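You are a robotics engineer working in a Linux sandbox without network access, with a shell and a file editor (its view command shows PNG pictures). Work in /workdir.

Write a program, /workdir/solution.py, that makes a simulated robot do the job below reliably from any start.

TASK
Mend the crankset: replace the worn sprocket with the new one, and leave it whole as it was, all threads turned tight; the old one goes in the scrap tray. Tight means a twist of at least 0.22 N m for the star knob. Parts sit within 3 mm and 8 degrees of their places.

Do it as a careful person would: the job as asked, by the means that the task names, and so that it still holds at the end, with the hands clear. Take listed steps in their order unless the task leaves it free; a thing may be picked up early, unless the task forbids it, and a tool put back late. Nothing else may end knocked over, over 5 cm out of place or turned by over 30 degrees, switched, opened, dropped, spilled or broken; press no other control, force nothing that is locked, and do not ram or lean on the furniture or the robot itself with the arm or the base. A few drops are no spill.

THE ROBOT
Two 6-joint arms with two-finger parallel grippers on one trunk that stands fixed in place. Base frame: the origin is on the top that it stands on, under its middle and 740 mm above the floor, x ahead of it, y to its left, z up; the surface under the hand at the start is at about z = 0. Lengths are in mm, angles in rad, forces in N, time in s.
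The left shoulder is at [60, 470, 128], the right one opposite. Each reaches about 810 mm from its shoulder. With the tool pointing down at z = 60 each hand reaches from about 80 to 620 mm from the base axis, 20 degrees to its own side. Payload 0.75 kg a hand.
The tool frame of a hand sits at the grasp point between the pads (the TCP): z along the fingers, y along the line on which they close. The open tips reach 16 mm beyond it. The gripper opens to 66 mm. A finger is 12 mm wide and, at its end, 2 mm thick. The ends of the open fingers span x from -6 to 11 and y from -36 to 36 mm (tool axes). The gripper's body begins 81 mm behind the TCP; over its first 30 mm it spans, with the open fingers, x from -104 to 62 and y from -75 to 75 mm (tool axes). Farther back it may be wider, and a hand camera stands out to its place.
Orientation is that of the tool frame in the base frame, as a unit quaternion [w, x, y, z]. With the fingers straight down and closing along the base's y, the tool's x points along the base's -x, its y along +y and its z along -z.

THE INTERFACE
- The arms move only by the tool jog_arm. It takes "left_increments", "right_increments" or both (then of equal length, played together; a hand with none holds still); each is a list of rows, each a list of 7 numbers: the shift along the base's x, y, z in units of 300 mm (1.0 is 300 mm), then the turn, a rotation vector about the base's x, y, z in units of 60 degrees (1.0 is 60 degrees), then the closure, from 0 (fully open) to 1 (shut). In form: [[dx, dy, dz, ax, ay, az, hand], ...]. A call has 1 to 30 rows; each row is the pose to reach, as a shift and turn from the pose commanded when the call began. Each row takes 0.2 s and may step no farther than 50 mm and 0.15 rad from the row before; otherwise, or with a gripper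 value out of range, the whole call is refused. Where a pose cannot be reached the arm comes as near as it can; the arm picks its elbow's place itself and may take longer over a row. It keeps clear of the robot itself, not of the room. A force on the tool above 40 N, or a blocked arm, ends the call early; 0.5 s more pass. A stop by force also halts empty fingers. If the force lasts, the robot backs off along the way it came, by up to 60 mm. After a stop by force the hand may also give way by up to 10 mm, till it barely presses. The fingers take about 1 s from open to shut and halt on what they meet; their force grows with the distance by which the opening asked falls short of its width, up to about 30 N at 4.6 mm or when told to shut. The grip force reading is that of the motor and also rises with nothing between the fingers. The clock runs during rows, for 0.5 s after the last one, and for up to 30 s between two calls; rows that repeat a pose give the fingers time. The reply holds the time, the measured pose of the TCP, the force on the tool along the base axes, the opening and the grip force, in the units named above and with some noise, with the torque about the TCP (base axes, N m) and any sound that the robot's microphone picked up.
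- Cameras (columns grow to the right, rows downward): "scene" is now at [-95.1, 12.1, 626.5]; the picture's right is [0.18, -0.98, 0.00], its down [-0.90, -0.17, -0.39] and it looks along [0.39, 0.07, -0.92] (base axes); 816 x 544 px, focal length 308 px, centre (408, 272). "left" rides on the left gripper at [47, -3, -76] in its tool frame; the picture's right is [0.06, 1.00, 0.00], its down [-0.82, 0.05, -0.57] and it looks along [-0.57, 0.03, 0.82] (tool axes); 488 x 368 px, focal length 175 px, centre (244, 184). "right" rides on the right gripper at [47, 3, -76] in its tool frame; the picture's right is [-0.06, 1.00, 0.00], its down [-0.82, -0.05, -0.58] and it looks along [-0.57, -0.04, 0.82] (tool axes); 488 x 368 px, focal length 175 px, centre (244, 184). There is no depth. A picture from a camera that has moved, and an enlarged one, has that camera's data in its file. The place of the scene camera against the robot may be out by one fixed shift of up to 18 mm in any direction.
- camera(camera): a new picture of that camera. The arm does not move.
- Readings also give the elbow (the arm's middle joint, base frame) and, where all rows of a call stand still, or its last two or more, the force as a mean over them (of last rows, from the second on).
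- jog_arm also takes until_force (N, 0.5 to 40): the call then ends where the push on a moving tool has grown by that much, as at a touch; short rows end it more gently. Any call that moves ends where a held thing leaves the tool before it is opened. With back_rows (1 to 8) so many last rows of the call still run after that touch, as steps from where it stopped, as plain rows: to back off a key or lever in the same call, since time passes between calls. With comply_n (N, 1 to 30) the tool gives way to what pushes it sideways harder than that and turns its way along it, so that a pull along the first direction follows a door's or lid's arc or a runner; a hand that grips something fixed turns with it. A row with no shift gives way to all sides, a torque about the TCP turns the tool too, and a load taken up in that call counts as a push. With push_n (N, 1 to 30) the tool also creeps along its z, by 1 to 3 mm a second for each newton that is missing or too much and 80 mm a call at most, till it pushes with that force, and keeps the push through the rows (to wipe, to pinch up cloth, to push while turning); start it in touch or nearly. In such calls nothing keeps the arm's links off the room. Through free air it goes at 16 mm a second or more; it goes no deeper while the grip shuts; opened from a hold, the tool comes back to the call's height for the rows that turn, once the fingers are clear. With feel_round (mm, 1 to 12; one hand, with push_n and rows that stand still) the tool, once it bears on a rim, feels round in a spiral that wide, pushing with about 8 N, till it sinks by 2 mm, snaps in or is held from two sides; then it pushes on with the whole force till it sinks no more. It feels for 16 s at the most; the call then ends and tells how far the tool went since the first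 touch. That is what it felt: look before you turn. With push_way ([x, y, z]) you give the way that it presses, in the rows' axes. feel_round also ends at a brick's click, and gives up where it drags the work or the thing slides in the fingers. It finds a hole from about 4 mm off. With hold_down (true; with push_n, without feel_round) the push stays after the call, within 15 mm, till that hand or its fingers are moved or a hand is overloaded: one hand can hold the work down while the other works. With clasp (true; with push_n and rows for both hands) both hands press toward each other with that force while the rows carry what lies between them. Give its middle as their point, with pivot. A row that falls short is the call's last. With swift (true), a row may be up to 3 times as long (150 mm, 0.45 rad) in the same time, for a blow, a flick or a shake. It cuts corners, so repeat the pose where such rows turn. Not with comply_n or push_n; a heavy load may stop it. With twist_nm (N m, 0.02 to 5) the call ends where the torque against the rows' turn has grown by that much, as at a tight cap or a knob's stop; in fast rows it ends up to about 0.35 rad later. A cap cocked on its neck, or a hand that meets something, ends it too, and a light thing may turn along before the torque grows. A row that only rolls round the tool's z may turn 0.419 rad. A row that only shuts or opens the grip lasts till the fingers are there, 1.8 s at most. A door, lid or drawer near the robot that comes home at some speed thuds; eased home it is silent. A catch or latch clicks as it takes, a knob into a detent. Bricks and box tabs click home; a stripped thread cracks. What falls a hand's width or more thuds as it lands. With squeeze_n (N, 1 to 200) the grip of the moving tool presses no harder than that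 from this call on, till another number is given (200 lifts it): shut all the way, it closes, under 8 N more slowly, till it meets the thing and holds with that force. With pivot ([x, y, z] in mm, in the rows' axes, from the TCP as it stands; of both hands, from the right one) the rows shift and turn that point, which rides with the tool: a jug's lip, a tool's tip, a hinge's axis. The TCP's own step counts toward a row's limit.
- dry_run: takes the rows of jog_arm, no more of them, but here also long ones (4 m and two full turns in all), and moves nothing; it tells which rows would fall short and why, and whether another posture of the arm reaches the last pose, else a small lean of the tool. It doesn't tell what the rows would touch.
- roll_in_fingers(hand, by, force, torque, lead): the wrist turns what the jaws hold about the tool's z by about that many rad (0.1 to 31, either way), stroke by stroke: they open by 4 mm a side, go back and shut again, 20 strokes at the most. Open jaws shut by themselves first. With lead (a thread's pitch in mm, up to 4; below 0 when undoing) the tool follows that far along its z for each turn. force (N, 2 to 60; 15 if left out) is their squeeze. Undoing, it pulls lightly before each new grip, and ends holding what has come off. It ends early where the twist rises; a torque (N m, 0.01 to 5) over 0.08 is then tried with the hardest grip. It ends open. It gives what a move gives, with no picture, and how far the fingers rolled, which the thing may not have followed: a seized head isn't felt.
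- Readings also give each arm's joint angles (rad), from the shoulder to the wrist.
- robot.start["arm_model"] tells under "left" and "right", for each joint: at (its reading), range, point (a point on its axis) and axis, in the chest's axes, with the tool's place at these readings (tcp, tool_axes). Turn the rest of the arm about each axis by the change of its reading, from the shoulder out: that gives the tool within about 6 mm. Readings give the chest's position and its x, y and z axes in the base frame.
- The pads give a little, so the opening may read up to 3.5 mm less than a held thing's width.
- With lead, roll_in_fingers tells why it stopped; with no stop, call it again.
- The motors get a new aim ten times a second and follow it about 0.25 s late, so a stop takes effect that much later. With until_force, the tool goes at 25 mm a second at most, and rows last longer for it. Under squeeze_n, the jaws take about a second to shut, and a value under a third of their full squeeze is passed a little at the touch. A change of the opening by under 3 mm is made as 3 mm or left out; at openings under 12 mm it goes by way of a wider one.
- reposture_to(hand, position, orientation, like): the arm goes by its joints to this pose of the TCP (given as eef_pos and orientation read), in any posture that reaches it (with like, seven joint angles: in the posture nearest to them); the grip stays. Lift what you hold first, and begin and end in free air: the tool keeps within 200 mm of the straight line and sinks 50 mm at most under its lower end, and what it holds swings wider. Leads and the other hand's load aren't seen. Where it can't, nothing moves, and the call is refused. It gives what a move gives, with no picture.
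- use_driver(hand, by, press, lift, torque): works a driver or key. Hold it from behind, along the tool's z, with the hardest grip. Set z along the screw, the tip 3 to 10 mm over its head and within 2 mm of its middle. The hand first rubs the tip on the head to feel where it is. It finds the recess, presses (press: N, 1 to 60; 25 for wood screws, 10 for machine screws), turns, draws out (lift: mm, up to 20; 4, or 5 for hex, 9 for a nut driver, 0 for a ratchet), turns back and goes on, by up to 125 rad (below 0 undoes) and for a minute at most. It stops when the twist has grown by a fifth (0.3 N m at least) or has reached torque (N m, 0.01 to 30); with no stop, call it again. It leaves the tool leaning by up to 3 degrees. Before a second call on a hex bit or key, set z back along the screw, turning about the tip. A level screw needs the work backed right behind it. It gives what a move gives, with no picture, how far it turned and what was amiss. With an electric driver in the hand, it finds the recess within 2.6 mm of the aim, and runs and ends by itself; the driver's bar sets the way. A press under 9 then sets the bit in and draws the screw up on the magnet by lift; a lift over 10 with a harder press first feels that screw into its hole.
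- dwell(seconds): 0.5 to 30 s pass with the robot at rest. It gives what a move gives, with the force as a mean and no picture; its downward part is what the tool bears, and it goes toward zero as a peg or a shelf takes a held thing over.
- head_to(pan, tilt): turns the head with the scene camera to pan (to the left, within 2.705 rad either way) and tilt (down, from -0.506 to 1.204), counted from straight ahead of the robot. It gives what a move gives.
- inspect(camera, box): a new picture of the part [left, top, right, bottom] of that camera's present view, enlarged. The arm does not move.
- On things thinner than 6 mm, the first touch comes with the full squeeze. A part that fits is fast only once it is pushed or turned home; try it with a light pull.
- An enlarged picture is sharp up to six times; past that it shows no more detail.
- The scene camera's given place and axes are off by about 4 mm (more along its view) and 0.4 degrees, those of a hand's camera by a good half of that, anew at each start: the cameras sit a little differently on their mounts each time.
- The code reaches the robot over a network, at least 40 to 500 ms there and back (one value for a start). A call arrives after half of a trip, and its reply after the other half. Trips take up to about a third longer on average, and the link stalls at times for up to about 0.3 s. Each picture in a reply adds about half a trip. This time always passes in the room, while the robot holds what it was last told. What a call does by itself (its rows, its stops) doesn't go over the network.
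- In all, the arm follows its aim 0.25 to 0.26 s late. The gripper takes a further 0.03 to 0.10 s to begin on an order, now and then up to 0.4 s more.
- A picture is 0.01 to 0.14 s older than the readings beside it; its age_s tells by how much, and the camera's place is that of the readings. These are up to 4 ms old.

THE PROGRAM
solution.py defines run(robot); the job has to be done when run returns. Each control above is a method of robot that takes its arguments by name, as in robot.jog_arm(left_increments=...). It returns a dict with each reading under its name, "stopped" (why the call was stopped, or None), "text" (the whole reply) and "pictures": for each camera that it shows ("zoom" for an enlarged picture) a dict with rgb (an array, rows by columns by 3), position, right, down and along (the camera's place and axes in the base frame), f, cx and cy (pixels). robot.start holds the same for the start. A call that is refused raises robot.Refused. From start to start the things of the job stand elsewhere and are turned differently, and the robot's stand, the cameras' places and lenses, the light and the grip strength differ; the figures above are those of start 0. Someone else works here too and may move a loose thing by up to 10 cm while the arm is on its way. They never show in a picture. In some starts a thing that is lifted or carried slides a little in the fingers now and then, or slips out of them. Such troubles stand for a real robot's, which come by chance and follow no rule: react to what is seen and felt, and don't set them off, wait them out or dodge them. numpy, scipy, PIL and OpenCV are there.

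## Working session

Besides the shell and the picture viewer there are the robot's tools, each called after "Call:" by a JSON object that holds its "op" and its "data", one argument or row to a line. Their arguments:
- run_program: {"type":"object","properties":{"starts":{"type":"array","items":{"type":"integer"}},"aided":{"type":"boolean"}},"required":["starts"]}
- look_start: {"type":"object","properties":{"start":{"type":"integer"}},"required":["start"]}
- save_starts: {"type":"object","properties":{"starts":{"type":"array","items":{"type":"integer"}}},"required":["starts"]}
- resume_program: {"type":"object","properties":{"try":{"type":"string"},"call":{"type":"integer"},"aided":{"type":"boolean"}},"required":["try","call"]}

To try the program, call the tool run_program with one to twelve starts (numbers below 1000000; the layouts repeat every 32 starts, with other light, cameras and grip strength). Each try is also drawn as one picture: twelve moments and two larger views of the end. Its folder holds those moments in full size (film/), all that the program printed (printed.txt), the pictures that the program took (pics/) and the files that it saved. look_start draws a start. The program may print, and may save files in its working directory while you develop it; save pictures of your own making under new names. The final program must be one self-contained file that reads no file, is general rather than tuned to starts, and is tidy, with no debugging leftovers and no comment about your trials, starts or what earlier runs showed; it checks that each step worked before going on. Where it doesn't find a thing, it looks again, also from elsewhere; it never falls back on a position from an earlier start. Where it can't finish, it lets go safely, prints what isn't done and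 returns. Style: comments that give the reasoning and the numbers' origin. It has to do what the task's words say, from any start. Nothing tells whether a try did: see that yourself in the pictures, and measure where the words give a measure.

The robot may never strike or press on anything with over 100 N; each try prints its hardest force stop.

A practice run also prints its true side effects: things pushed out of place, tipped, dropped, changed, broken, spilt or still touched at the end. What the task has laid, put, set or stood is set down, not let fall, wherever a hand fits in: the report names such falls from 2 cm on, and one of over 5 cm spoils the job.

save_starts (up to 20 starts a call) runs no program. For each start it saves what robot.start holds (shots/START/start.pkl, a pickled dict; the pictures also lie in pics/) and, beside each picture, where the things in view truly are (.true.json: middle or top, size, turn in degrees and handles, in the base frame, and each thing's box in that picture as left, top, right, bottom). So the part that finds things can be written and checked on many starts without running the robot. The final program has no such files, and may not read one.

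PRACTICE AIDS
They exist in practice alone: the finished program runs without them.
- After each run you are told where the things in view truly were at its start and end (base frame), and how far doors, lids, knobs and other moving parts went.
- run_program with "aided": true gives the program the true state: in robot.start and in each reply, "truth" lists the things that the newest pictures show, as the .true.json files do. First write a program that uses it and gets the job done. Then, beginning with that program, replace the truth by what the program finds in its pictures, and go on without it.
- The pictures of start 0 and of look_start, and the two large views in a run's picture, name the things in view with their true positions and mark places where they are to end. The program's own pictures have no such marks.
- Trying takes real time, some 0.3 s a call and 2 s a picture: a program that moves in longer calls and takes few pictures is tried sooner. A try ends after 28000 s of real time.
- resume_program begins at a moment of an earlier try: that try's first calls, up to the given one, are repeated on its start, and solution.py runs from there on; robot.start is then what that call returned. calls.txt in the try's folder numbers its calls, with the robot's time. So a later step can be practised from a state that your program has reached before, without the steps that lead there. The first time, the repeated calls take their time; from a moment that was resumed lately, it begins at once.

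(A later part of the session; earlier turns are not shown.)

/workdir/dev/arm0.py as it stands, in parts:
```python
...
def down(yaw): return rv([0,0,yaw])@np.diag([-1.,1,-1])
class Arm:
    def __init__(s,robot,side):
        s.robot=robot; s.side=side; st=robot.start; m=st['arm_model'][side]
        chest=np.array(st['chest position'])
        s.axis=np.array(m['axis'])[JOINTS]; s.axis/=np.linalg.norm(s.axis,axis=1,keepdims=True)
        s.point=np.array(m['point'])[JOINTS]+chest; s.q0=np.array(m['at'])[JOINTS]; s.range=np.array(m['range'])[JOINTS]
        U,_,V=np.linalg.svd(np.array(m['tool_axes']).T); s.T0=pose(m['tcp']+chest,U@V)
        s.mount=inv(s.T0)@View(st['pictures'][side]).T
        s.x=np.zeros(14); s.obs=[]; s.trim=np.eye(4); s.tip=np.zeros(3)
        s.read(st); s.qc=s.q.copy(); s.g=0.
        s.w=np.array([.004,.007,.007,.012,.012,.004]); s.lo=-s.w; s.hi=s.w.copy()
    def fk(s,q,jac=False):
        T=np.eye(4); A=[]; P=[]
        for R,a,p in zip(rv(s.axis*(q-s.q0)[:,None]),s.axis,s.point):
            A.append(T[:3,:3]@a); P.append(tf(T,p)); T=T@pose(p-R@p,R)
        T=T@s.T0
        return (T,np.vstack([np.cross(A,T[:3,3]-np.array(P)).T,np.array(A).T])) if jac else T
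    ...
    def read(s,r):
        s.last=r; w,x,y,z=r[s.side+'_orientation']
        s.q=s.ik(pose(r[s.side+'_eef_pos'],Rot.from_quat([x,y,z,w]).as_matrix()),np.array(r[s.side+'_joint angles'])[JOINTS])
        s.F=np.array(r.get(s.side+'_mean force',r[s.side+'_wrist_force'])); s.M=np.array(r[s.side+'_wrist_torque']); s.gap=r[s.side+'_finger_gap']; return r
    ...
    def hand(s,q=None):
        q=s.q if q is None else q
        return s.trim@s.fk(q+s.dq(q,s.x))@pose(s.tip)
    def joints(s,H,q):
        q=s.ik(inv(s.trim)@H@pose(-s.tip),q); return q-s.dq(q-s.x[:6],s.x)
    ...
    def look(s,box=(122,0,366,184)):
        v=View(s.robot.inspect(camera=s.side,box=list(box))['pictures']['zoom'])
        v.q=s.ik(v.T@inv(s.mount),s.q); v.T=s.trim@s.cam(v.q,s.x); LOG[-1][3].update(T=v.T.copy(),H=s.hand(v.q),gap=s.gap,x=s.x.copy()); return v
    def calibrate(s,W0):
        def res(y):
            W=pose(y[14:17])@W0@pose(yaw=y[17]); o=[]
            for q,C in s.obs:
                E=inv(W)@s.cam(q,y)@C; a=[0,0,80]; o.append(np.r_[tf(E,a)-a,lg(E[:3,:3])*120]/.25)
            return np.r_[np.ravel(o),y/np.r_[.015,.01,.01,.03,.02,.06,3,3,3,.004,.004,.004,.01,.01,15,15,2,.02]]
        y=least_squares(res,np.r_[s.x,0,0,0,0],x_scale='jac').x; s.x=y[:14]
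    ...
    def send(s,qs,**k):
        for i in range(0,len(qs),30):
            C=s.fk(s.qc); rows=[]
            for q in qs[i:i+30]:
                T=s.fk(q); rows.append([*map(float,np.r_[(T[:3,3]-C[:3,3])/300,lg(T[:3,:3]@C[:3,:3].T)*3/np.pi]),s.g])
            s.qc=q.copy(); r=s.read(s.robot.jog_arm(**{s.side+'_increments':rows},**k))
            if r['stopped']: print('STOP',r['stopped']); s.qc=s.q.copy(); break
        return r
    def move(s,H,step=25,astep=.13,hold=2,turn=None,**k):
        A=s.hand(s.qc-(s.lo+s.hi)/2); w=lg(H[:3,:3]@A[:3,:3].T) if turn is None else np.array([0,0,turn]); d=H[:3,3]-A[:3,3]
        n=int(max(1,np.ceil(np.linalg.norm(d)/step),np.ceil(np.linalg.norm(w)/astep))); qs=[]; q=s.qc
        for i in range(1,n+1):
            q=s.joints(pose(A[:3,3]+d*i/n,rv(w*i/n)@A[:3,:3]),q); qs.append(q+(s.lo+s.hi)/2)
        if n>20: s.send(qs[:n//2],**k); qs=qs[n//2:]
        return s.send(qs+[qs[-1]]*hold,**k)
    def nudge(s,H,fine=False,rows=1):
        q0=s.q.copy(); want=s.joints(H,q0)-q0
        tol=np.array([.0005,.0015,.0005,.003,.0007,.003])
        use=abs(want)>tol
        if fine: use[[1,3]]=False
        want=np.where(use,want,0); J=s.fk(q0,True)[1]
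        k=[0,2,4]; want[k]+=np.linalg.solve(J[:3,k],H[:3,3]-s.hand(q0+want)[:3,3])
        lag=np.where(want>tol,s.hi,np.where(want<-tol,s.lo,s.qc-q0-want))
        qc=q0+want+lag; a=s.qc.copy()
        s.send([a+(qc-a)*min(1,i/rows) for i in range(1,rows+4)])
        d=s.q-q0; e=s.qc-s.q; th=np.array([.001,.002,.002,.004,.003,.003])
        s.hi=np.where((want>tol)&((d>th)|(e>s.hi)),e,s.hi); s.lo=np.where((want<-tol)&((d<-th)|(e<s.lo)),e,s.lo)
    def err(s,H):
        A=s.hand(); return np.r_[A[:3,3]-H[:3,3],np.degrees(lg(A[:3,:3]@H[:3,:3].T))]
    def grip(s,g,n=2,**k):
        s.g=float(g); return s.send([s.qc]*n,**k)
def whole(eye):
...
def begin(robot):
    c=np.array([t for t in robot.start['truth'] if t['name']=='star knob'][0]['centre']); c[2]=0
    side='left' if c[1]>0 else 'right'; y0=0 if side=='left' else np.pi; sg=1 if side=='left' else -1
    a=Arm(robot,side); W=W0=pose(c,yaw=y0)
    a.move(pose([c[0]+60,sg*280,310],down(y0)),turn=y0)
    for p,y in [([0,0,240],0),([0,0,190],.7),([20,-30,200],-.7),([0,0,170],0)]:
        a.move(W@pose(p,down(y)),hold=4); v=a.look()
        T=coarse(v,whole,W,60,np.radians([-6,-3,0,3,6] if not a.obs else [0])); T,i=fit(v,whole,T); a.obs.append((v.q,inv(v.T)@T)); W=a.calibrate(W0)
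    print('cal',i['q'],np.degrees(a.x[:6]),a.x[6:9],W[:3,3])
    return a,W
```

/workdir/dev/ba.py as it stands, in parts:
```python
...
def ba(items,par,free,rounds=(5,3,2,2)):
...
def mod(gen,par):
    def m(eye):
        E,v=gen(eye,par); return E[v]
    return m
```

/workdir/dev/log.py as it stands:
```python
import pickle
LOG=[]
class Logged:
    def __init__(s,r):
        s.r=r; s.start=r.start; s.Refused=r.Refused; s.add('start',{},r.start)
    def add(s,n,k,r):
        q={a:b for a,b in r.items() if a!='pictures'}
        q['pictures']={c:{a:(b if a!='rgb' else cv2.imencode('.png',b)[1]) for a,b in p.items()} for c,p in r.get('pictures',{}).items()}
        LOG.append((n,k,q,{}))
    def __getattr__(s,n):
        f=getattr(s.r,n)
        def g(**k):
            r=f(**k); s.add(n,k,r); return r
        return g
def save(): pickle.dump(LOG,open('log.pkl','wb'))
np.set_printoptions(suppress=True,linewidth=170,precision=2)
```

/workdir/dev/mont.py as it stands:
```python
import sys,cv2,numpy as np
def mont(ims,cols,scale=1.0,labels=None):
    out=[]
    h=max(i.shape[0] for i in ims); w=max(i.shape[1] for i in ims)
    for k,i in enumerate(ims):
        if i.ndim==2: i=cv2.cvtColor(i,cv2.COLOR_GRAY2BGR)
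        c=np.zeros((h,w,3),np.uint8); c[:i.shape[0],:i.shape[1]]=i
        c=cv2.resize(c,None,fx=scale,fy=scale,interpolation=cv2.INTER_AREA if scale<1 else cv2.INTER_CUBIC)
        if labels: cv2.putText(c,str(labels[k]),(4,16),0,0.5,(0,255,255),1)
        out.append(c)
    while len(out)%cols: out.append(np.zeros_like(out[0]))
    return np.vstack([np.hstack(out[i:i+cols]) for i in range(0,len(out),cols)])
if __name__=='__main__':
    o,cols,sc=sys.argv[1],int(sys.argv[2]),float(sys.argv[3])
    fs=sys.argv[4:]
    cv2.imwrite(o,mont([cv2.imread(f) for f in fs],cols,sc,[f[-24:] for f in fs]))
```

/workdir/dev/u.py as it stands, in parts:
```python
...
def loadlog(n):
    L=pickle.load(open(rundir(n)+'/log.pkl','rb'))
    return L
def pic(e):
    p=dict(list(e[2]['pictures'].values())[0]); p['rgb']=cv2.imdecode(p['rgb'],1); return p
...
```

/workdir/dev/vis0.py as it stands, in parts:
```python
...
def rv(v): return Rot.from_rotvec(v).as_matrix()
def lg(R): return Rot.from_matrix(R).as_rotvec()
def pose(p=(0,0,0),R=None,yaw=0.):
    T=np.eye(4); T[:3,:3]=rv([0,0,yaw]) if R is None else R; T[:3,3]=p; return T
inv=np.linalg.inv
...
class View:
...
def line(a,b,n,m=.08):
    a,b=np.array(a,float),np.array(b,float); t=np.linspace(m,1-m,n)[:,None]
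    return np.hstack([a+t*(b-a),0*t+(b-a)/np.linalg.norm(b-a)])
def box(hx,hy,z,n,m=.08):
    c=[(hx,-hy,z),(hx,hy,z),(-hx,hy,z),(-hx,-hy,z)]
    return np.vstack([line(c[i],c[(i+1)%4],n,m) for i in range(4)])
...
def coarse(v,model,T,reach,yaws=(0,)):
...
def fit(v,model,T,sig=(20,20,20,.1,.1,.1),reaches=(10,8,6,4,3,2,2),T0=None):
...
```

Call:
{"op": "run_program", "data": {
  "starts": [0,1,4],
  "aided": true
}}

```text
start 0: the program ran to its end; ended at 82 s after 50 calls; force stops 0; side effects: none; picture: runs/007_start0/film.png
truly, at the start (base frame, mm): new sprocket middle [19.0, -202.0, 11.0], turned -49.0 degrees; shaft spacer middle [150.0, -140.0, 80.0], turned -90.0 degrees; crank arm middle [102.0, -140.0, 122.0], turned -180.0 degrees; star knob middle [150.0, -140.0, 119.0], turned -90.0 degrees; worn sprocket middle [150.0, -140.0, 61.0], turned -90.0 degrees; scrap tray top [130.0, 260.0, 4.0], turned -90.0 degrees; sealed grease tub middle [520.0, -420.0, 30.0], turned -103.0 degrees; scrap tray middle [130.0, 260.0, 16.0], turned -90.0 degrees
truly, at the end (base frame, mm): new sprocket middle [19.0, -202.0, 11.0], turned -49.0 degrees; shaft spacer middle [150.0, -140.0, 80.0], turned -90.0 degrees; crank arm middle [102.0, -140.0, 122.0], turned -180.0 degrees; star knob middle [150.0, -140.0, 119.0], turned -90.0 degrees; worn sprocket middle [150.0, -140.0, 61.0], turned -90.0 degrees; scrap tray top [130.0, 260.0, 4.0], turned -90.0 degrees; leaflet middle [407.0, -20.0, 133.0], turned -79.0 degrees; scrap tray middle [130.0, 260.0, 16.0], turned -90.0 degrees
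cal 0.9790209790209791 [ 0.04  0.2  -0.22  0.37 -0.33  1.36] [ 1.56  0.41 -0.98] [ 151.08 -138.86   -0.45]
66.0 0.1
39.9 0.1
20.1 0.1
0.0 23.7
[ 1.5  0.5 -6.9][-0.5  0.2  0.4][-1.8  0.8 -3.1][-1.2 -4.9 -0.3][ 0.8  1.1 -0.3][ 0.6 -0.   0.2][ 0.7 -0.3  0.1][-0.2  0.1  0.2]175 [-0.3  0.4  0.6 -0.4  1.4 -0.9] [  2. -28.  -7. -14. -26.   7.] [  7.  -1.  19. -10. -13.   5.]
[ 0.7  0.5 -1.4][ 0.2 -0.5 -0.1][-0.9  0.3 -0.8][-0.6 -0.2 -0. ][ 1.  -0.1  0.1][0.7 0.  0.1][-0.7  0.2 -0. ][-0.3 -0.2 -0.9]175 [-0.2  0.   0.5  0.  -0.1 -0.1] [  1. -31.  -7. -14. -24.   7.] [  7.  -3.  17. -10. -13.   5.]
[-0.5  0.6 -1.2][-0.1 -0.   0.6][ 0.1 -0.2 -0.9][-0.4  0.5  0.6][ 0.8 -1.4 -1.9][-1.1  1.3  1.3][0.4 0.8 1.8][0.3 1.2 0.4]175 [-0.3 -0.5 -1.   0.1  0.1 -0.1] [  3. -31.   1. -14. -17.   1.] [  3.  -2.  11.  -6. -13.   7.]

start 1: the program ran to its end; ended at 76 s after 49 calls; force stops 0; side effects: none; picture: runs/007_start1/film.png
truly, at the start (base frame, mm): new sprocket middle [156.0, -9.0, 11.0], turned 86.0 degrees; shaft spacer middle [50.0, 240.0, 80.0], turned 90.0 degrees; crank arm middle [98.0, 240.0, 122.0], turned 0.0 degrees; star knob middle [50.0, 240.0, 119.0], turned 90.0 degrees; worn sprocket middle [50.0, 240.0, 61.0], turned 90.0 degrees; scrap tray top [70.0, -160.0, 4.0], turned 90.0 degrees
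truly, at the end (base frame, mm): new sprocket middle [156.0, -9.0, 11.0], turned 86.0 degrees; shaft spacer middle [50.0, 240.0, 80.0], turned 90.0 degrees; crank arm middle [98.0, 240.0, 122.0], turned 0.0 degrees; star knob middle [50.0, 240.0, 119.0], turned 90.0 degrees; worn sprocket middle [50.0, 240.0, 61.0], turned 90.0 degrees; scrap tray top [70.0, -160.0, 4.0], turned 90.0 degrees; leaflet middle [-224.0, -37.0, 133.0], turned 84.0 degrees; scrap tray middle [70.0, -160.0, 16.0], turned 90.0 degrees
cal 1.0 [ 0.02 -0.01 -0.27 -1.45  0.44  1.44] [ 0.53  0.92 -3.08] [ 50.77 240.83  -1.86]
65.9 0.0
39.9 0.1
19.9 0.1
0.0 24.3
[-2.5 -1.1 -0.6][-0.8  0.1 -0.3][ 1.1 -0.1 -0.1][-4.3  1.1  0.5][-0.1 -0.3  0.4][ 0.9 -0.3  0.1][-0.2  0.2 -0.5][-0.1  0.2  1. ]175 [-0.9 -0.2 -0.2 -1.1  0.2 -0.4] [-16. -20.  -7. -12. -18. -19.] [-16.   7.  13.  14.  12. -18.]
[ 0.1 -0.1  1. ][-0.1 -0.2 -2.1][ 4.7 -0.1  0.8][ 1.2 -0.7 -1.1][-0.6  0.   0.2][0.1 0.2 0.1][ 0.1  0.  -0.5][ 0.4 -0.3  0.2]175 [-0.4  0.1  0.2 -0.  -1.1 -1.3] [-14. -18.  -7.   7. -19. -19.] [-10.   4.  14.  12.  12. -12.]
[-0.4 -0.4 -0.8][-0.4  0.1  0.4][ 0.5 -0.4 -0.1][-0.3 -0.5 -0.1][-0.1  0.8 -1.1][-0.2  0.2  0.1][-0.2 -0.  -0.3][0.1 0.2 0.1]175 [-0.7  0.  -0.7 -0.3  0.1  0.3] [-15. -18.  -7.   7. -15. -17.] [-14.  -0.  11.  12.  12. -19.]

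start 4: the program ran to its end; ended at 83 s after 49 calls; force stops 0; side effects: none; picture: runs/007_start4/film.png
truly, at the start (base frame, mm): new sprocket middle [165.0, 46.0, 11.0], turned -145.0 degrees; shaft spacer middle [100.0, 190.0, 80.0], turned 90.0 degrees; crank arm middle [148.0, 190.0, 122.0], turned 0.0 degrees; star knob middle [100.0, 190.0, 119.0], turned 90.0 degrees; worn sprocket middle [100.0, 190.0, 61.0], turned 90.0 degrees; scrap tray top [120.0, -210.0, 4.0], turned 90.0 degrees; scrap tray middle [120.0, -210.0, 16.0], turned 90.0 degrees
truly, at the end (base frame, mm): new sprocket middle [165.0, 46.0, 11.0], turned -145.0 degrees; shaft spacer middle [100.0, 190.0, 80.0], turned 90.0 degrees; crank arm middle [148.0, 190.0, 122.0], turned 0.0 degrees; star knob middle [100.0, 190.0, 119.0], turned 90.0 degrees; worn sprocket middle [100.0, 190.0, 61.0], turned 90.0 degrees; scrap tray top [120.0, -210.0, 4.0], turned 90.0 degrees; leaflet middle [-244.0, 1.0, 133.0], turned 83.0 degrees; scrap tray middle [120.0, -210.0, 16.0], turned 90.0 degrees
cal 1.0 [-0.25 -0.1  -0.19  2.59  1.13  4.81] [-3.34  0.19 -2.09] [ 91.93 187.03  -0.35]
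65.9 0.0
40.0 0.0
20.0 0.0
0.0 25.8
[-3.7 -0.7 -1.1][ 0.1 -0.2 -0. ][ 0.2  0.5 -0.5][-6.1 -1.  -1.1][ 0.3 -0.2  0.4][ 0.1 -0.5  0.7][-0.   0.  -0.2][ 0.2 -0.1  0. ]175 [ 0.2  0.6 -0.1 -0.4  0.   0.2] [-21. -17.  -7. -12. -15. -20.] [-16.   7.   9.  19.  12. -17.]
[-1.1 -0.7  0.1][-0.5  0.3  0.1][-0.4  0.5 -0.6][0.7 0.  1. ][ 0.9 -0.8 -1.3][-1.2  3.5  0.1][0.5 1.1 0. ][ 0.2  0.8 -0.6]175 [ 0.5 -0.4  0.7 -0.7  0.   0.2] [-19. -19.  -7. -12. -17. -20.] [-13.  11.   9.  16.  -8. -17.]
[-0.5 -0.1 -1. ][ 0.  -0.7  0.5][-0.   0.2 -1.2][-0.1  0.2 -0.7][ 0.1 -0.6 -0.2][-0.1 -0.1  0.2][-0.1  0.1  1.5][-0.1  0.7  0.1]175 [ 0.1 -0.1 -0.8 -0.6 -0.1 -0.2] [-19. -19.  -7. -12. -15. -21.] [-15.   8.   8.  16.  -8. -13.]
```

```bash
cd /workdir/dev; cat > t4.py <<'E'
from ba import *
ims=[]
for n in ('7_0','7_1','7_4'):
    L=[e for e in loadlog(n) if e[0]=='inspect'][4:]
    ims+=[np.clip((pic(e)['rgb'][:,:,::-1]/255.)**.6*330,0,255).astype('uint8') for e in (L[0],L[2],L[3])]
cv2.imwrite('m.png',mont(ims,3))
E
python3 t4.py
```

```text
(no output)
```

View /workdir/dev/m.png

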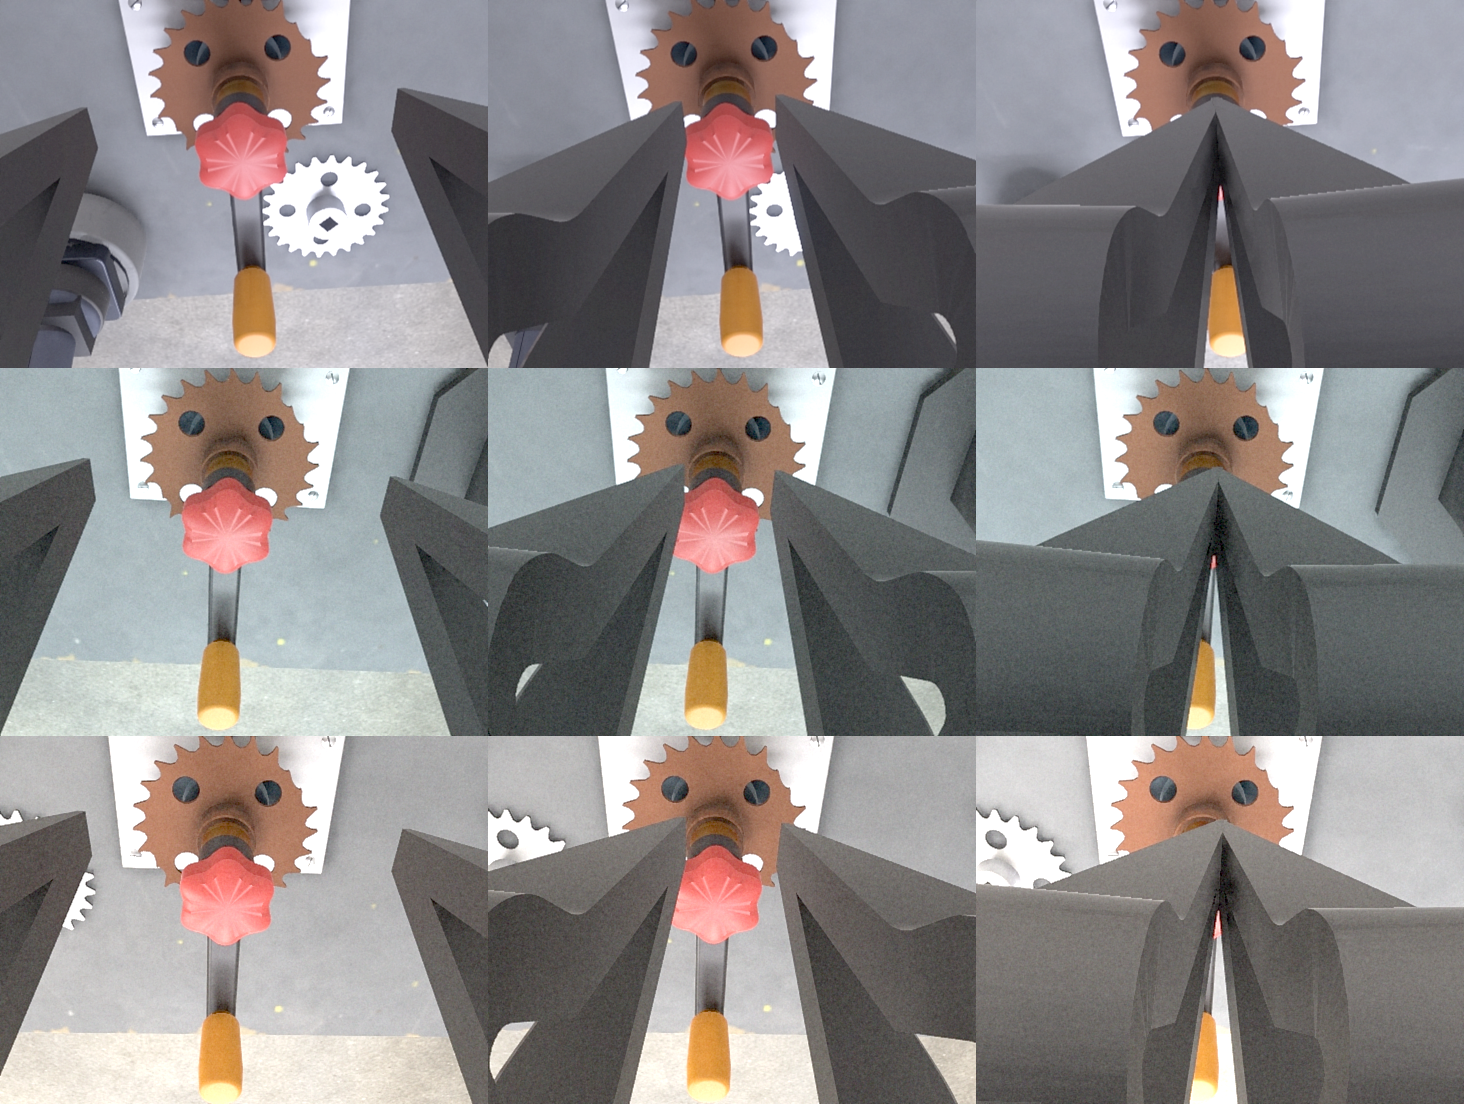

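```bash
cd /workdir/dev; cat > t4.py <<'E'
from ba import *
def mount(st,side):
    m=st['arm_model'][side]; U,_,V=np.linalg.svd(np.array(m['tool_axes']).T); T0=pose(np.array(m['tcp'])+[0,0,128],U@V)
    p=st['pictures'][side]; return inv(T0)@View({**p,'rgb':np.zeros((4,4,3))}).T
def fg(gap):
    def gen(eye,p):
        o=[]
        for s in (1,-1):
            g=gap/2+p['g']
            o+=[line((p['xf'],s*(g+p['t']),p['z']),(p['xf']+p['ax'],s*(g+p['t']+p['ay']),p['z']-20),16),
                line((p['xf'],s*g,p['z']),(p['xb'],s*g,p['z']),12),line((p['xb'],s*g,p['z']),(p['xb']+p['cx'],s*(g+p['cy']),p['z']-20),16)]
        E=np.vstack(o); return E,np.ones(len(E),bool)
    return gen
par=dict(g=0,xf=6,xb=-6,z=16,t=2,ax=4,ay=9,cx=-4,cy=1)
items=[]
for n in ('7_0','7_1','7_4'):
    L=loadlog(n); side='right' if n=='7_0' else 'left'; M=mount(L[0][2],side)
    for e in [e for e in L if e[0]=='inspect'][4:7]:
        v=View(pic(e)); v.T=M; g=fg(e[3]['gap']); T=coarse(v,mod(g,par),np.eye(4),25); items.append([v,g,T,np.array([3,3,3,.001,.001,.001]),np.eye(4)])
par=ba(items,par,['xb','t','ax','ay','cx','cy'],rounds=(12,8,5,3,2,2))
for it in items: print(it[2][:3,3],fit(it[0],mod(it[1],par),it[2],sig=it[3],reaches=(2,))[1]['q'])
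o=[]
for s in list(range(36)):
    st=pickle.load(open(f'../shots/{s}/start.pkl','rb'))
    for side in ('left','right'):
        p=dict(st['pictures'][side]); p['rgb']=cv2.resize(p['rgb'],None,fx=2,fy=2,interpolation=cv2.INTER_CUBIC)
        for k in ('f','cx','cy'): p[k]*=2
        v=View(p); v.T=mount(st,side); m=mod(fg(66),par); T,i=fit(v,m,coarse(v,m,np.eye(4),20),sig=[5,5,5,.001,.001,.001],reaches=(4,3,2,2)); o.append([*T[:3,3],i['q'],*v.T[:3,3]])
o=np.array(o); print(np.median(o[::2],0),np.median(o[1::2],0),o[o[:,3]>.9].std(0),(o[:,3]>.9).mean())
E
python3 t4.py
```

```text
{'xb': -3.12, 't': 4.75, 'ax': 4.14, 'ay': 8.47, 'cx': -7.72, 'cy': 2.23} med 0.064735773042683
[ 0.248  0.319 -0.07 ] 0.9876543209876543
[ 0.223  0.338 -0.5  ] 0.9886363636363636
[-0.398  0.289  0.455] 0.9659090909090909
[ 0.18  -0.333  4.368] 1.0
[ 0.04 -0.32  4.24] 0.875
[-0.279 -0.299  4.552] 0.9772727272727273
[5.352 0.07  1.161] 1.0
[5.069 0.094 1.525] 1.0
[4.739 0.112 1.946] 0.9886363636363636
[  2.502   0.343   0.362   1.     48.016  -2.431 -74.999] [  0.238   0.749  -0.776   1.     46.347   3.213 -76.803] [2.17  1.301 2.294 0.02  0.831 2.826 0.901] 0.7361111111111112
```

```bash
cd /workdir/dev; python3 - <<'E'
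s=open('arm0.py').read()
s=s.replace("return np.r_[np.ravel(o),y/np.r_[.015,.01,.01,.03,.02,.06,3,3,3,","return np.r_[np.ravel(o),(y-np.r_[np.zeros(6),s.seat,np.zeros(9)])/np.r_[.015,.01,.01,.03,.02,.06,.4,.2,.5,")
s=s.replace("""    for p,y in [([0,0,240],0)""","""    a.move(W@pose([0,0,240],down(0)),hold=4); v=a.look((152,110,336,248)); v.T=a.mount; m=lambda e:fingers(a.gap)
    T,i=fit(v,m,coarse(v,m,np.eye(4),30),sig=[5,5,5,.001,.001,.001],reaches=(6,4,3,2,2)); a.seat=-T[:3,3]; a.x[6:9]=a.seat; print('seat',a.seat,i['q'])
    for p,y in [([0,0,240],0)""")
s+='''
def fingers(gap):
    o=[]; g=gap/2
    for s in (1,-1):
        o+=[line((6,s*(g+4.7),16),(10.1,s*(g+13.2),-4),16),line((6,s*g,16),(-3.1,s*g,16),12),line((-3.1,s*g,16),(-10.8,s*(g+2.2),-4),16)]
    return np.vstack(o)
def tr(r,name):
    return [(t['centre'],t['yaw'],t['tilt']) for t in r.get('truth',[]) if t['name']==name and 'centre' in t]
def shake(a,H,amp=np.array([.008,.016,.016,.03,.03,.015]),n=13):
    c=a.joints(H,a.q)+a.off
    a.send([c+amp*(-1)**k*(1-k/n) for k in range(n) for _ in (0,1)]+[c]*2)
'''
open('arm0.py','w').write(s)
open('log.py','a').write('''
import builtins
def print(*a,**k):
    with open('out.txt','a') as f: builtins.print(*a,**k,file=f)
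''')
E
cat > e4.py <<'E'
def run(robot):
    robot=Logged(robot)
    try:
        a,W=begin(robot); a.off=np.zeros(6)
        for k,off in enumerate(([0,0],[0,0],[10,10],[-5,-10],[-4,-9],[-5,-9],[3,3],[0,0])):
            H=W@pose([*off,170],down(0)); a.move(H,hold=0); shake(a,H); print(a.err(H).round(1),((a.qc-a.q)*1e3).round(1),a.F)
            if k==0: a.qc=a.q.copy()
        a.grip(.2)
        H=W@pose([0,0,127],down(0)); a.move(H,step=8); print(a.err(H)); a.look()
        a.grip(1,4); print(a.gap,a.last[a.side+'_finger_force'],a.err(H),a.F); a.look()
        for k in range(4):
            r=a.read(robot.roll_in_fingers(hand=a.side,by=-12,lead=-1,force=25)); print([l for l in r['text'].split('\\n') if 0],{k:v for k,v in r.items() if not k.startswith(('left','right','chest','head','text','truth'))})
            print(a.gap,a.err(H),a.F,a.M); a.look(); print(tr(LOG[-1][2],'star knob'),tr(LOG[-1][2],'crank arm'))
            if a.gap<43: break
    finally: save()
E
cat vis0.py log.py arm0.py e4.py > ../solution.py
```

```text
(no output)
```

Call:
{"op": "run_program", "data": {
  "starts": [0,1],
  "aided": true
}}

```text
start 0: the program ran to its end; ended at 375 s after 41 calls; force stops 0; side effects: none; picture: runs/008_start0/film.png
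truly, at the start (base frame, mm): new sprocket middle [19.0, -202.0, 11.0], turned -49.0 degrees; shaft spacer middle [150.0, -140.0, 80.0], turned -90.0 degrees; crank arm middle [102.0, -140.0, 122.0], turned -180.0 degrees; star knob middle [150.0, -140.0, 119.0], turned -90.0 degrees; worn sprocket middle [150.0, -140.0, 61.0], turned -90.0 degrees; scrap tray top [130.0, 260.0, 4.0], turned -90.0 degrees; sealed grease tub middle [520.0, -420.0, 30.0], turned -103.0 degrees; scrap tray middle [130.0, 260.0, 16.0], turned -90.0 degrees
truly, at the end (base frame, mm): new sprocket middle [19.0, -202.0, 11.0], turned -49.0 degrees; shaft spacer middle [150.0, -140.0, 80.0], turned -90.0 degrees; crank arm middle [102.0, -140.0, 122.0], turned -180.0 degrees; star knob middle [150.0, -140.0, 124.0], turned -64.0 degrees; worn sprocket middle [150.0, -140.0, 61.0], turned -90.0 degrees; scrap tray top [130.0, 260.0, 4.0], turned -90.0 degrees; leaflet middle [407.0, -20.0, 133.0], turned -79.0 degrees; scrap tray middle [130.0, 260.0, 16.0], turned -90.0 degrees

start 1: the program ran to its end; ended at 378 s after 40 calls; force stops 0; side effects: none; picture: runs/008_start1/film.png
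truly, at the start (base frame, mm): new sprocket middle [156.0, -9.0, 11.0], turned 86.0 degrees; shaft spacer middle [50.0, 240.0, 80.0], turned 90.0 degrees; crank arm middle [98.0, 240.0, 122.0], turned 0.0 degrees; star knob middle [50.0, 240.0, 119.0], turned 90.0 degrees; worn sprocket middle [50.0, 240.0, 61.0], turned 90.0 degrees; scrap tray top [70.0, -160.0, 4.0], turned 90.0 degrees
truly, at the end (base frame, mm): new sprocket middle [156.0, -9.0, 11.0], turned 86.0 degrees; shaft spacer middle [50.0, 240.0, 80.0], turned 90.0 degrees; crank arm middle [98.0, 240.0, 122.0], turned 0.0 degrees; star knob middle [50.0, 240.0, 126.0], turned -17.0 degrees; worn sprocket middle [50.0, 240.0, 61.0], turned 90.0 degrees; scrap tray top [70.0, -160.0, 4.0], turned 90.0 degrees; leaflet middle [-224.0, -37.0, 133.0], turned 84.0 degrees; scrap tray middle [70.0, -160.0, 16.0], turned 90.0 degrees
```

```bash
cd /workdir; cat runs/008_*/out.txt; python3 dev/mont.py dev/m.png 3 1 $(ls runs/008_start0/pics/*zoom.png | tail -n +6)
```

```text
seat [-0.19 -0.24 -0.03] 0.9012345679012346
cal 0.9513888888888888 [ 0.25  0.05 -0.17  0.57 -0.26  2.08] [ 0.49 -0.2  -0.06] [ 147.79 -138.8    -0.75]
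[-0.6 -1.  -3.7 -1.4  1.  -0. ] [  5.1 -17.    6.9 -10.7 -18.3   6.7] [ 0.3  0.3 -1.1]
[-0.1  0.3 -0.1  0.1 -0.1 -0.1] [-1.2  0.5 -1.   1.5  2.6 -4.2] [-0.6  0.3 -1.2]
[-0.1 -0.2  1.1  0.1  0.1  0.1] [ 1.2  2.4  1.  -2.5 -2.2  3.1] [0.6 1.7 0.4]
[-0.5 -1.1  0.6  0.1  0.1 -0.1] [ 0.8  4.7 -3.7 -2.4 -0.2 -1.3] [-1.1 -2.6 -1.4]
[-0.1 -1.1 -0.8 -0.1  0.1 -0.1] [ 1.3  1.1 -4.  -1.3 -0.1 -1. ] [ 0.5 -2.5 -2.2]
[-0.3  0.2 -0.   0.2 -0.1 -0.1] [-1.5  2.1 -2.6  1.   4.3 -4.2] [ 0.7  1.1 -0.9]
[-0.5  0.8 -0.4 -0.   0.   0.1] [-2.2 -2.6  1.7  0.1  0.6 -0.8] [0.3 3.3 0.1]
[-0.4 -1.3 -1.3 -0.4  0.1 -0.3] [ 0.1 -0.7 -3.7 -0.2 -2.3 -4.4] [-1.4 -1.3 -1. ]
[ 0.21  1.26  7.17  1.   -0.12 -0.22]
40.5 30.2 [ 0.41  0.06  6.97  0.66 -0.24 -0.22] [0.21 0.43 6.61]
[] {'stopped': None, 'time_s': 157.8, 'fingers rolled': -6.144, 'strokes': 6, 'pictures': {}}
61.8 [ 1.8   0.58 11.26  0.2   0.18 35.73] [0.99 2.82 1.47] [-0.16  0.08  0.04]
[([150.0, -140.0, 120.0], -101.0, 0)] [([102.0, -140.0, 122.0], -180.0, 0)]
[] {'stopped': None, 'time_s': 237.8, 'fingers rolled': -9.599, 'strokes': 4, 'pictures': {}}
65.7 [-1.6  -2.83  9.77 -0.36  0.13 44.33] [0.21 1.11 1.61] [-0.18  0.08  0.02]
[([150.0, -140.0, 122.0], 90.0, 0)] [([102.0, -140.0, 122.0], -180.0, 0)]
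[] {'stopped': None, 'time_s': 302.6, 'fingers rolled': -4.695, 'strokes': 3, 'pictures': {}}
65.7 [ 0.66 -0.15 14.22 -1.06 -0.34 43.61] [0.27 0.53 1.01] [-0.16  0.05 -0.01]
[([150.0, -140.0, 123.0], -2.0, 0)] [([102.0, -140.0, 122.0], -180.0, 0)]
[] {'stopped': None, 'time_s': 374.8, 'fingers rolled': -5.236, 'strokes': 6, 'pictures': {}}
65.7 [ 1.05  0.35 16.9  -1.42  0.02 41.11] [0.58 2.39 1.81] [-0.15  0.04  0.02]
[([150.0, -140.0, 124.0], -64.0, 0)] [([102.0, -140.0, 122.0], -180.0, 0)]
seat [ 0.11  0.44 -4.47] 1.0
cal 1.0 [-0.   -0.28  0.02 -1.57  0.24  1.42] [ 0.38  0.4  -4.51] [ 51.56 241.39  -1.14]
[-1.7  1.3  0.5  0.6 -0.5  0. ] [-15.2  -3.2   4.2   8.6 -12.1 -17.2] [-1.   1.2 -0.7]
[ 0.5  0.5 -1.2  0.4 -0.1  0.1] [ 1.8 -4.2 -0.8  0.7 -2.2 -0.5] [-1.  -0.7 -0.2]
[ 0.   0.1 -0.7  0.2 -0.2  0. ] [-2.6 -3.3 -0.1  3.  -0.9 -3.6] [ 0.4 -1.6  1.3]
[ 0.3  0.  -1.3  0.4 -0.4 -0.2] [-4.3 -5.5 -0.1  6.6 -1.3 -1.5] [ 0.1 -3.   0.2]
[-0.  -0.1 -0.6  0.1 -0.3 -0. ] [-4.  -2.9  0.1  4.7 -0.1 -4.9] [ 0.  -2.3 -1.1]
[ 0.3 -0.2 -1.1  0.4 -0.3 -0.2] [-2.6 -6.3  1.3  4.5 -1.7  0.6] [ 0.  -2.4 -0.2]
[ 0.2 -0.6 -0.4 -0.  -0.3 -0.2] [-3.2 -2.   0.2  4.9  2.3 -0.3] [ 0.7  0.1 -1.5]
[ 0.6 -0.3 -0.9  0.1 -0.3  0. ] [-1.3 -2.3 -1.2  4.9  2.3 -2.4] [ 0.1  1.5 -1.2]
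[ 0.82 -0.51  4.02 -0.51 -0.32  0.02]
40.5 31.0 [ 0.82 -0.11  3.71 -0.51 -0.32  0.02] [-0.31  0.83  6.59]
[] {'stopped': None, 'time_s': 152.0, 'fingers rolled': -10.472, 'strokes': 4, 'pictures': {}}
65.5 [ 2.06  4.13  6.29  0.4  -0.38 58.45] [ 0.17  1.76 -1.23] [-0.16  0.06  0.01]
[([50.0, 240.0, 121.0], -29.0, 0)] [([98.0, 240.0, 122.0], 0.0, 0)]
[] {'stopped': None, 'time_s': 225.7, 'fingers rolled': -9.425, 'strokes': 4, 'pictures': {}}
65.5 [-0.33 -0.17  9.19  0.53 -0.15 57.18] [ 0.16  2.4  -1.15] [-0.1   0.06 -0.02]
[([50.0, 240.0, 123.0], 152.0, 0)] [([98.0, 240.0, 122.0], 0.0, 0)]
[] {'stopped': None, 'time_s': 290.3, 'fingers rolled': -12.008, 'strokes': 5, 'pictures': {}}
61.9 [-1.31 -0.59  9.39  0.92 -0.09 22.99] [ 0.06  1.79 -1.3 ] [-0.11  0.03  0.03]
[([50.0, 240.0, 125.0], 122.0, 0)] [([98.0, 240.0, 122.0], 0.0, 0)]
[] {'stopped': None, 'time_s': 377.5, 'fingers rolled': -10.14, 'strokes': 5, 'pictures': {}}
65.5 [-0.52 -2.89 10.65  1.38 -0.19 85.3 ] [-0.14  2.29 -1.09] [-0.15  0.    0.01]
[([50.0, 240.0, 126.0], -17.0, 0)] [([98.0, 240.0, 122.0], 0.0, 0)]
```

View /workdir/dev/m.png

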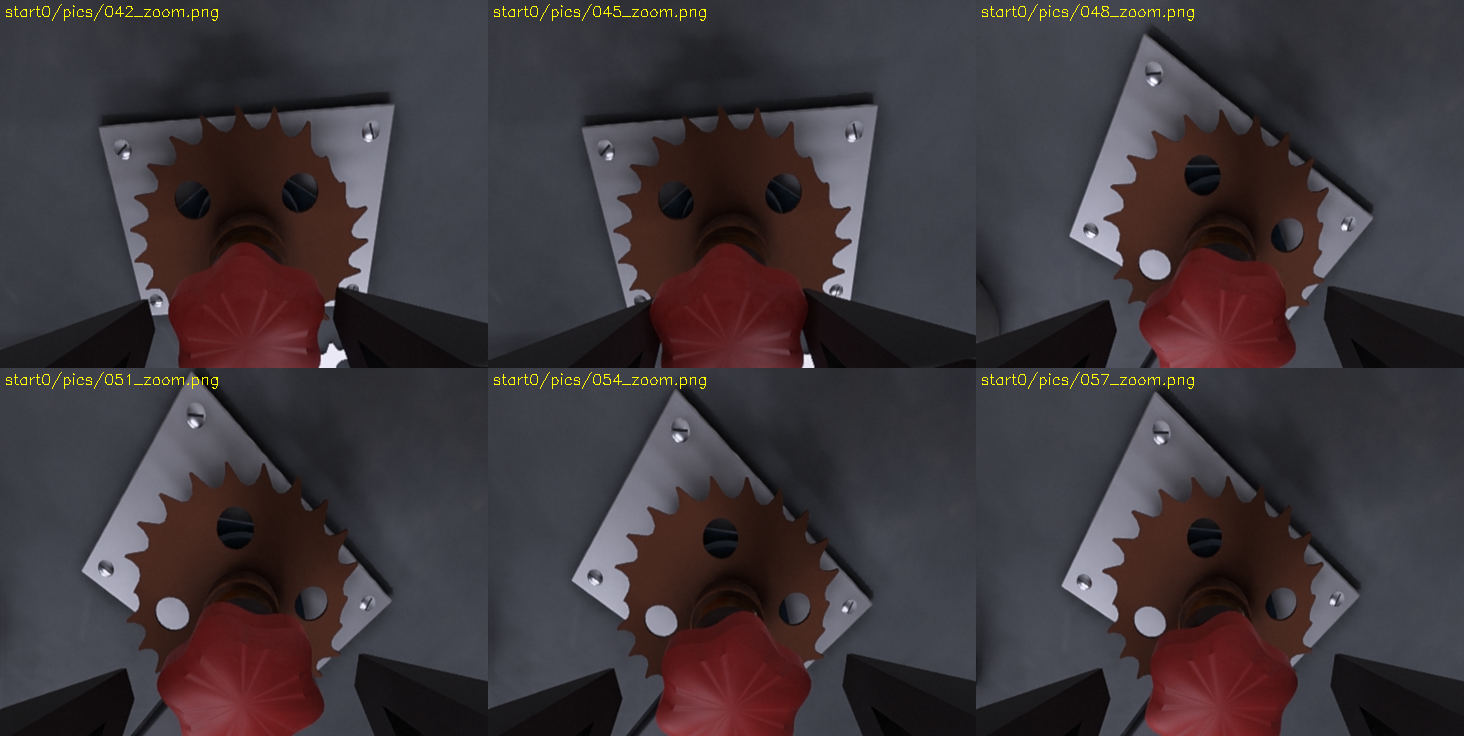

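```bash
cd /workdir/dev; python3 - <<'E'
s=open('arm0.py').read()
s=s.replace("[.004,.007,.007,.012,.012,.004]","[.0025,.0135,.009,.0035,.006,.002]")
a=s.index("    def move(");b=s.index("    def err(")
s=s[:a]+'''    def move(s,H,step=25,astep=.13,hold=2,turn=None,**k):
        A=s.hand(); w=lg(H[:3,:3]@A[:3,:3].T) if turn is None else np.array([0,0,turn]); d=H[:3,3]-A[:3,3]
        n=int(max(1,np.ceil(np.linalg.norm(d)/step),np.ceil(np.linalg.norm(w)/astep))); qs=[]; q=s.q; lag=s.qc-s.q
        for i in range(1,n+1):
            q1=s.joints(pose(A[:3,3]+d*i/n,rv(w*i/n)@A[:3,:3]),q); lag=np.clip(lag+8*(q1-q),s.lo,s.hi); q=q1; qs.append(q+lag)
        if n>20: s.send(qs[:n//2],**k); qs=qs[n//2:]
        return s.send(qs+[qs[-1]]*hold,**k)
    def step(s,want,learn=True):
        q0=s.q.copy(); tol=.0003
        lag=np.where(want>tol,s.hi,np.where(want<-tol,s.lo,s.qc-q0-want))
        a=s.qc.copy(); qc=q0+want+lag; s.send([(a+qc)/2]+[qc]*3)
        d=s.q-q0; e=s.qc-s.q; th=np.array([.001,.002,.002,.003,.002,.003])
        if learn:
            s.hi=np.where((want>tol)&((d>th)|(e>s.hi)),np.where(e>s.hi,e,(e+s.hi)/2),s.hi); s.lo=np.where((want<-tol)&((d<-th)|(e<s.lo)),np.where(e<s.lo,e,(e+s.lo)/2),s.lo)
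    def reach(s,H,tol=.8,n=5,**k):
        s.move(H,**k)
        for i in range(n):
            e=s.err(H)
            if np.hypot(*e[:2])<tol and abs(e[2])<1.5*tol and abs(e[3:]).max()<tol: break
            want=s.joints(H,s.q)-s.q; want[abs(want)<np.array([0,.003,.003,.004,0,.003])]=0; J=s.fk(s.q,True)[1]
            want[[0,4]]+=np.linalg.solve(J[:2,[0,4]],(H[:3,3]-s.hand(s.q+want)[:3,3])[:2]); s.step(want)
        print('  reach',i,s.err(H).round(1))
'''+s[b:]
s=s.replace("""    a.move(W@pose([0,0,240],down(0)),hold=4); v=""","""    H=W@pose([0,0,240],down(0)); a.move(H); a.off=0; shake(a,H,np.array([.008,.025,.018,.012,.016,.008])); a.qc=a.q.copy(); v=""")
open('arm0.py','w').write(s)
E
cat > e5.py <<'E'
def stroke(a,q6,g):
    n=int(np.ceil(abs(q6-a.qc[5])/.3)); q=a.qc.copy(); q[5]=q6; b=a.qc.copy(); a.send([b+(q-b)*min(1,i/n) for i in range(1,n+2)])
def views(a,P,z,name,box=(152,40,336,178)):
    for p,y in [([0,0,0],0),([-20,0,0],.8),([-25,15,10],-.8),([35,0,0],0)]:
        a.move(P@pose([0,0,z])@pose(p,down(y)),hold=4); a.look(box if p[0]<30 else (box[0],0,box[2],box[3]-box[1])); LOG[-1][3].update(name=name,P=P)
HELD=(152,80,336,218)
def put(a,P,z,name):
    H=a.hand(); a.move(P@pose([0,0,H[2,3]],down(0))); a.reach(P@pose([0,0,z+6],down(0)),step=15); H=P@pose([0,0,z-2],down(0)); a.move(H,step=2); print('put',a.err(H),a.F,a.gap)
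    a.grip(max(0,1-(a.gap+14)/66)); a.move(P@pose([0,0,z+50],down(0)),step=10)
def take(a,W,x,z,w,name):
    a.g=1-(w+16)/66; H=a.hand(); H[2,3]=190; a.move(H); a.move(W@pose([x,0,190],down(0))); a.reach(W@pose([x,0,z+30],down(0)),step=15); H=W@pose([x,0,z],down(0)); a.reach(H,step=6)
    a.grip(1,4); print('grip',name,a.gap,a.err(H),a.F); a.look((122,40,366,224)); LOG[-1][3].update(name=name+' on',P=W)
    for zz in range(z+12,z+(125-{'crank':89,'spacer':71,'worn':50}[name])+12,12):
        H=W@pose([x,0,zz],down(0)); a.move(H,step=3); print('   up',a.err(H).round(1),a.F,a.gap)
    a.move(W@pose([x,0,190],down(0)),step=10); a.look(HELD); LOG[-1][3].update(name=name+' held',P=W); print([t for t in LOG[-1][2]['truth'] if name in t['name']]); a.robot.camera(camera=a.side)
def run(robot):
    robot=Logged(robot)
    try:
        a,W=begin(robot); sg=np.sign(a.axis[5,2])
        a.grip(.2); z=126
        H=W@pose([0,0,z],down(-np.pi/3)); a.reach(pose([0,0,35])@H); a.reach(H,step=8); q6=a.qc[5]
        for k in range(40):
            a.grip(1); stroke(a,q6+sg*2*np.pi/3,1); z+=1.25/3; print(k,a.gap,a.err(H).round(1),a.F,a.M)
            if k>15:
                b=a.qc.copy(); z0=a.hand()[2,3]; a.move(pose([0,0,4])@a.hand(),step=2); print('  pull',a.hand()[2,3]-z0,a.F)
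                if a.hand()[2,3]-z0>2.2: break
                a.send([b,b])
            a.grip(.2); stroke(a,q6,0)
            if k%3==2: a.reach(W@pose([0,0,z],down(-np.pi/3)))
        a.look(HELD); print(tr(LOG[-1][2],'star knob'))
        a.move(pose([0,0,25])@a.hand(),step=4); a.move(W@pose([0,0,190],down(0)),hold=4); a.look(HELD); LOG[-1][3].update(name='knob held',P=W); print(tr(LOG[-1][2],'star knob'),a.gap)
        P=W@pose([-70,130,0]); put(a,P,21,'knob'); views(a,P,65,'knob')
        a.move(pose([0,0,130])@a.hand()); views(a,W,185,'stage1',(122,10,366,194))
        take(a,W,30,105,18,'crank'); P=W@pose([-60,-130,0]); put(a,P@pose([30,0,0]),16,'crank'); views(a,P,90,'crank',(122,30,366,214))
        a.move(pose([0,0,100])@a.hand()); views(a,W,150,'stage2',(122,0,366,184))
        take(a,W,0,90,26,'spacer'); P=W@pose([0,140,0]); put(a,P,19,'spacer'); views(a,P,50,'spacer')
        a.move(pose([0,0,130])@a.hand()); views(a,W,150,'stage3',(122,0,366,184))
        take(a,W,0,72,32,'worn'); P=W@pose([-150,220,0]); put(a,P,22,'worn'); views(a,P,60,'worn',(122,0,366,184))
        a.move(pose([0,0,130])@a.hand()); views(a,W,145,'stage4',(122,0,366,184))
        a.move(W@pose([-110,0,90],down(0))@pose([0,0,-60])); a.move(W@pose([-110,0,60],down(0)),hold=4); a.look((122,120,366,304)); LOG[-1][3].update(name='stage4',P=W); a.move(pose([0,0,130])@a.hand())
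        P=W@pose([131,62,0]); a.move(P@pose([0,0,180],down(0))); views(a,P@pose(yaw=.4),80,'new',(122,0,366,184))
    finally: save()
E
cat vis0.py log.py arm0.py e5.py > ../solution.py
```

```text
(no output)
```

Call:
{"op": "run_program", "data": {
  "starts": [0],
  "aided": true
}}

```text
start 0: the program crashed; ended at 273 s after 144 calls; force stops 0; side effects: none; picture: runs/009_start0/film.png
truly, at the start (base frame, mm): new sprocket middle [19.0, -202.0, 11.0], turned -49.0 degrees; shaft spacer middle [150.0, -140.0, 80.0], turned -90.0 degrees; crank arm middle [102.0, -140.0, 122.0], turned -180.0 degrees; star knob middle [150.0, -140.0, 119.0], turned -90.0 degrees; worn sprocket middle [150.0, -140.0, 61.0], turned -90.0 degrees; scrap tray top [130.0, 260.0, 4.0], turned -90.0 degrees; sealed grease tub middle [520.0, -420.0, 30.0], turned -103.0 degrees; scrap tray middle [130.0, 260.0, 16.0], turned -90.0 degrees
truly, at the end (base frame, mm): new sprocket middle [19.0, -202.0, 11.0], turned -49.0 degrees; shaft spacer middle [150.0, -140.0, 80.0], turned -90.0 degrees; crank arm middle [102.0, -140.0, 122.0], turned -180.0 degrees; star knob middle [219.0, -271.0, 14.0], turned -47.0 degrees; worn sprocket middle [150.0, -140.0, 61.0], turned -90.0 degrees; scrap tray top [130.0, 260.0, 4.0], turned -90.0 degrees; leaflet middle [407.0, -20.0, 133.0], turned -79.0 degrees; sealed grease tub middle [520.0, -420.0, 30.0], turned -103.0 degrees; scrap tray middle [130.0, 260.0, 16.0], turned -90.0 degrees
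Traceback (most recent call last):
  File "solution.py", line 256, in run
    P=W@pose([-70,130,0]); put(a,P,21,'knob'); views(a,P,65,'knob')
                                               ~~~~~^^^^^^^^^^^^^^^
  File "solution.py", line 229, in views
    a.move(P@pose([0,0,z])@pose(p,down(y)),hold=4); a.look(box if p[0]<30 else (box[0],0,box[2],box[3]-box[1])); LOG[-1][3].update(name=name,P=P)
    ~~~~~~^^^^^^^^^^^^^^^^^^^^^^^^^^^^^^^^^^^^^^^^
  File "solution.py", line 179, in move
    return s.send(qs+[qs[-1]]*hold,**k)
           ~~~~~~^^^^^^^^^^^^^^^^^^^^^^
  File "solution.py", line 170, in send
    s.qc=q.copy(); r=s.read(s.robot.jog_arm(**{s.side+'_increments':rows},**k))
                            ~~~~~~~~~~~~~~~^^^^^^^^^^^^^^^^^^^^^^^^^^^^^^^^^^^
  File "solution.py", line 107, in g
    r=f(**k); s.add(n,k,r); return r
Refused: row 1 steps farther than a row can; nothing moved
```

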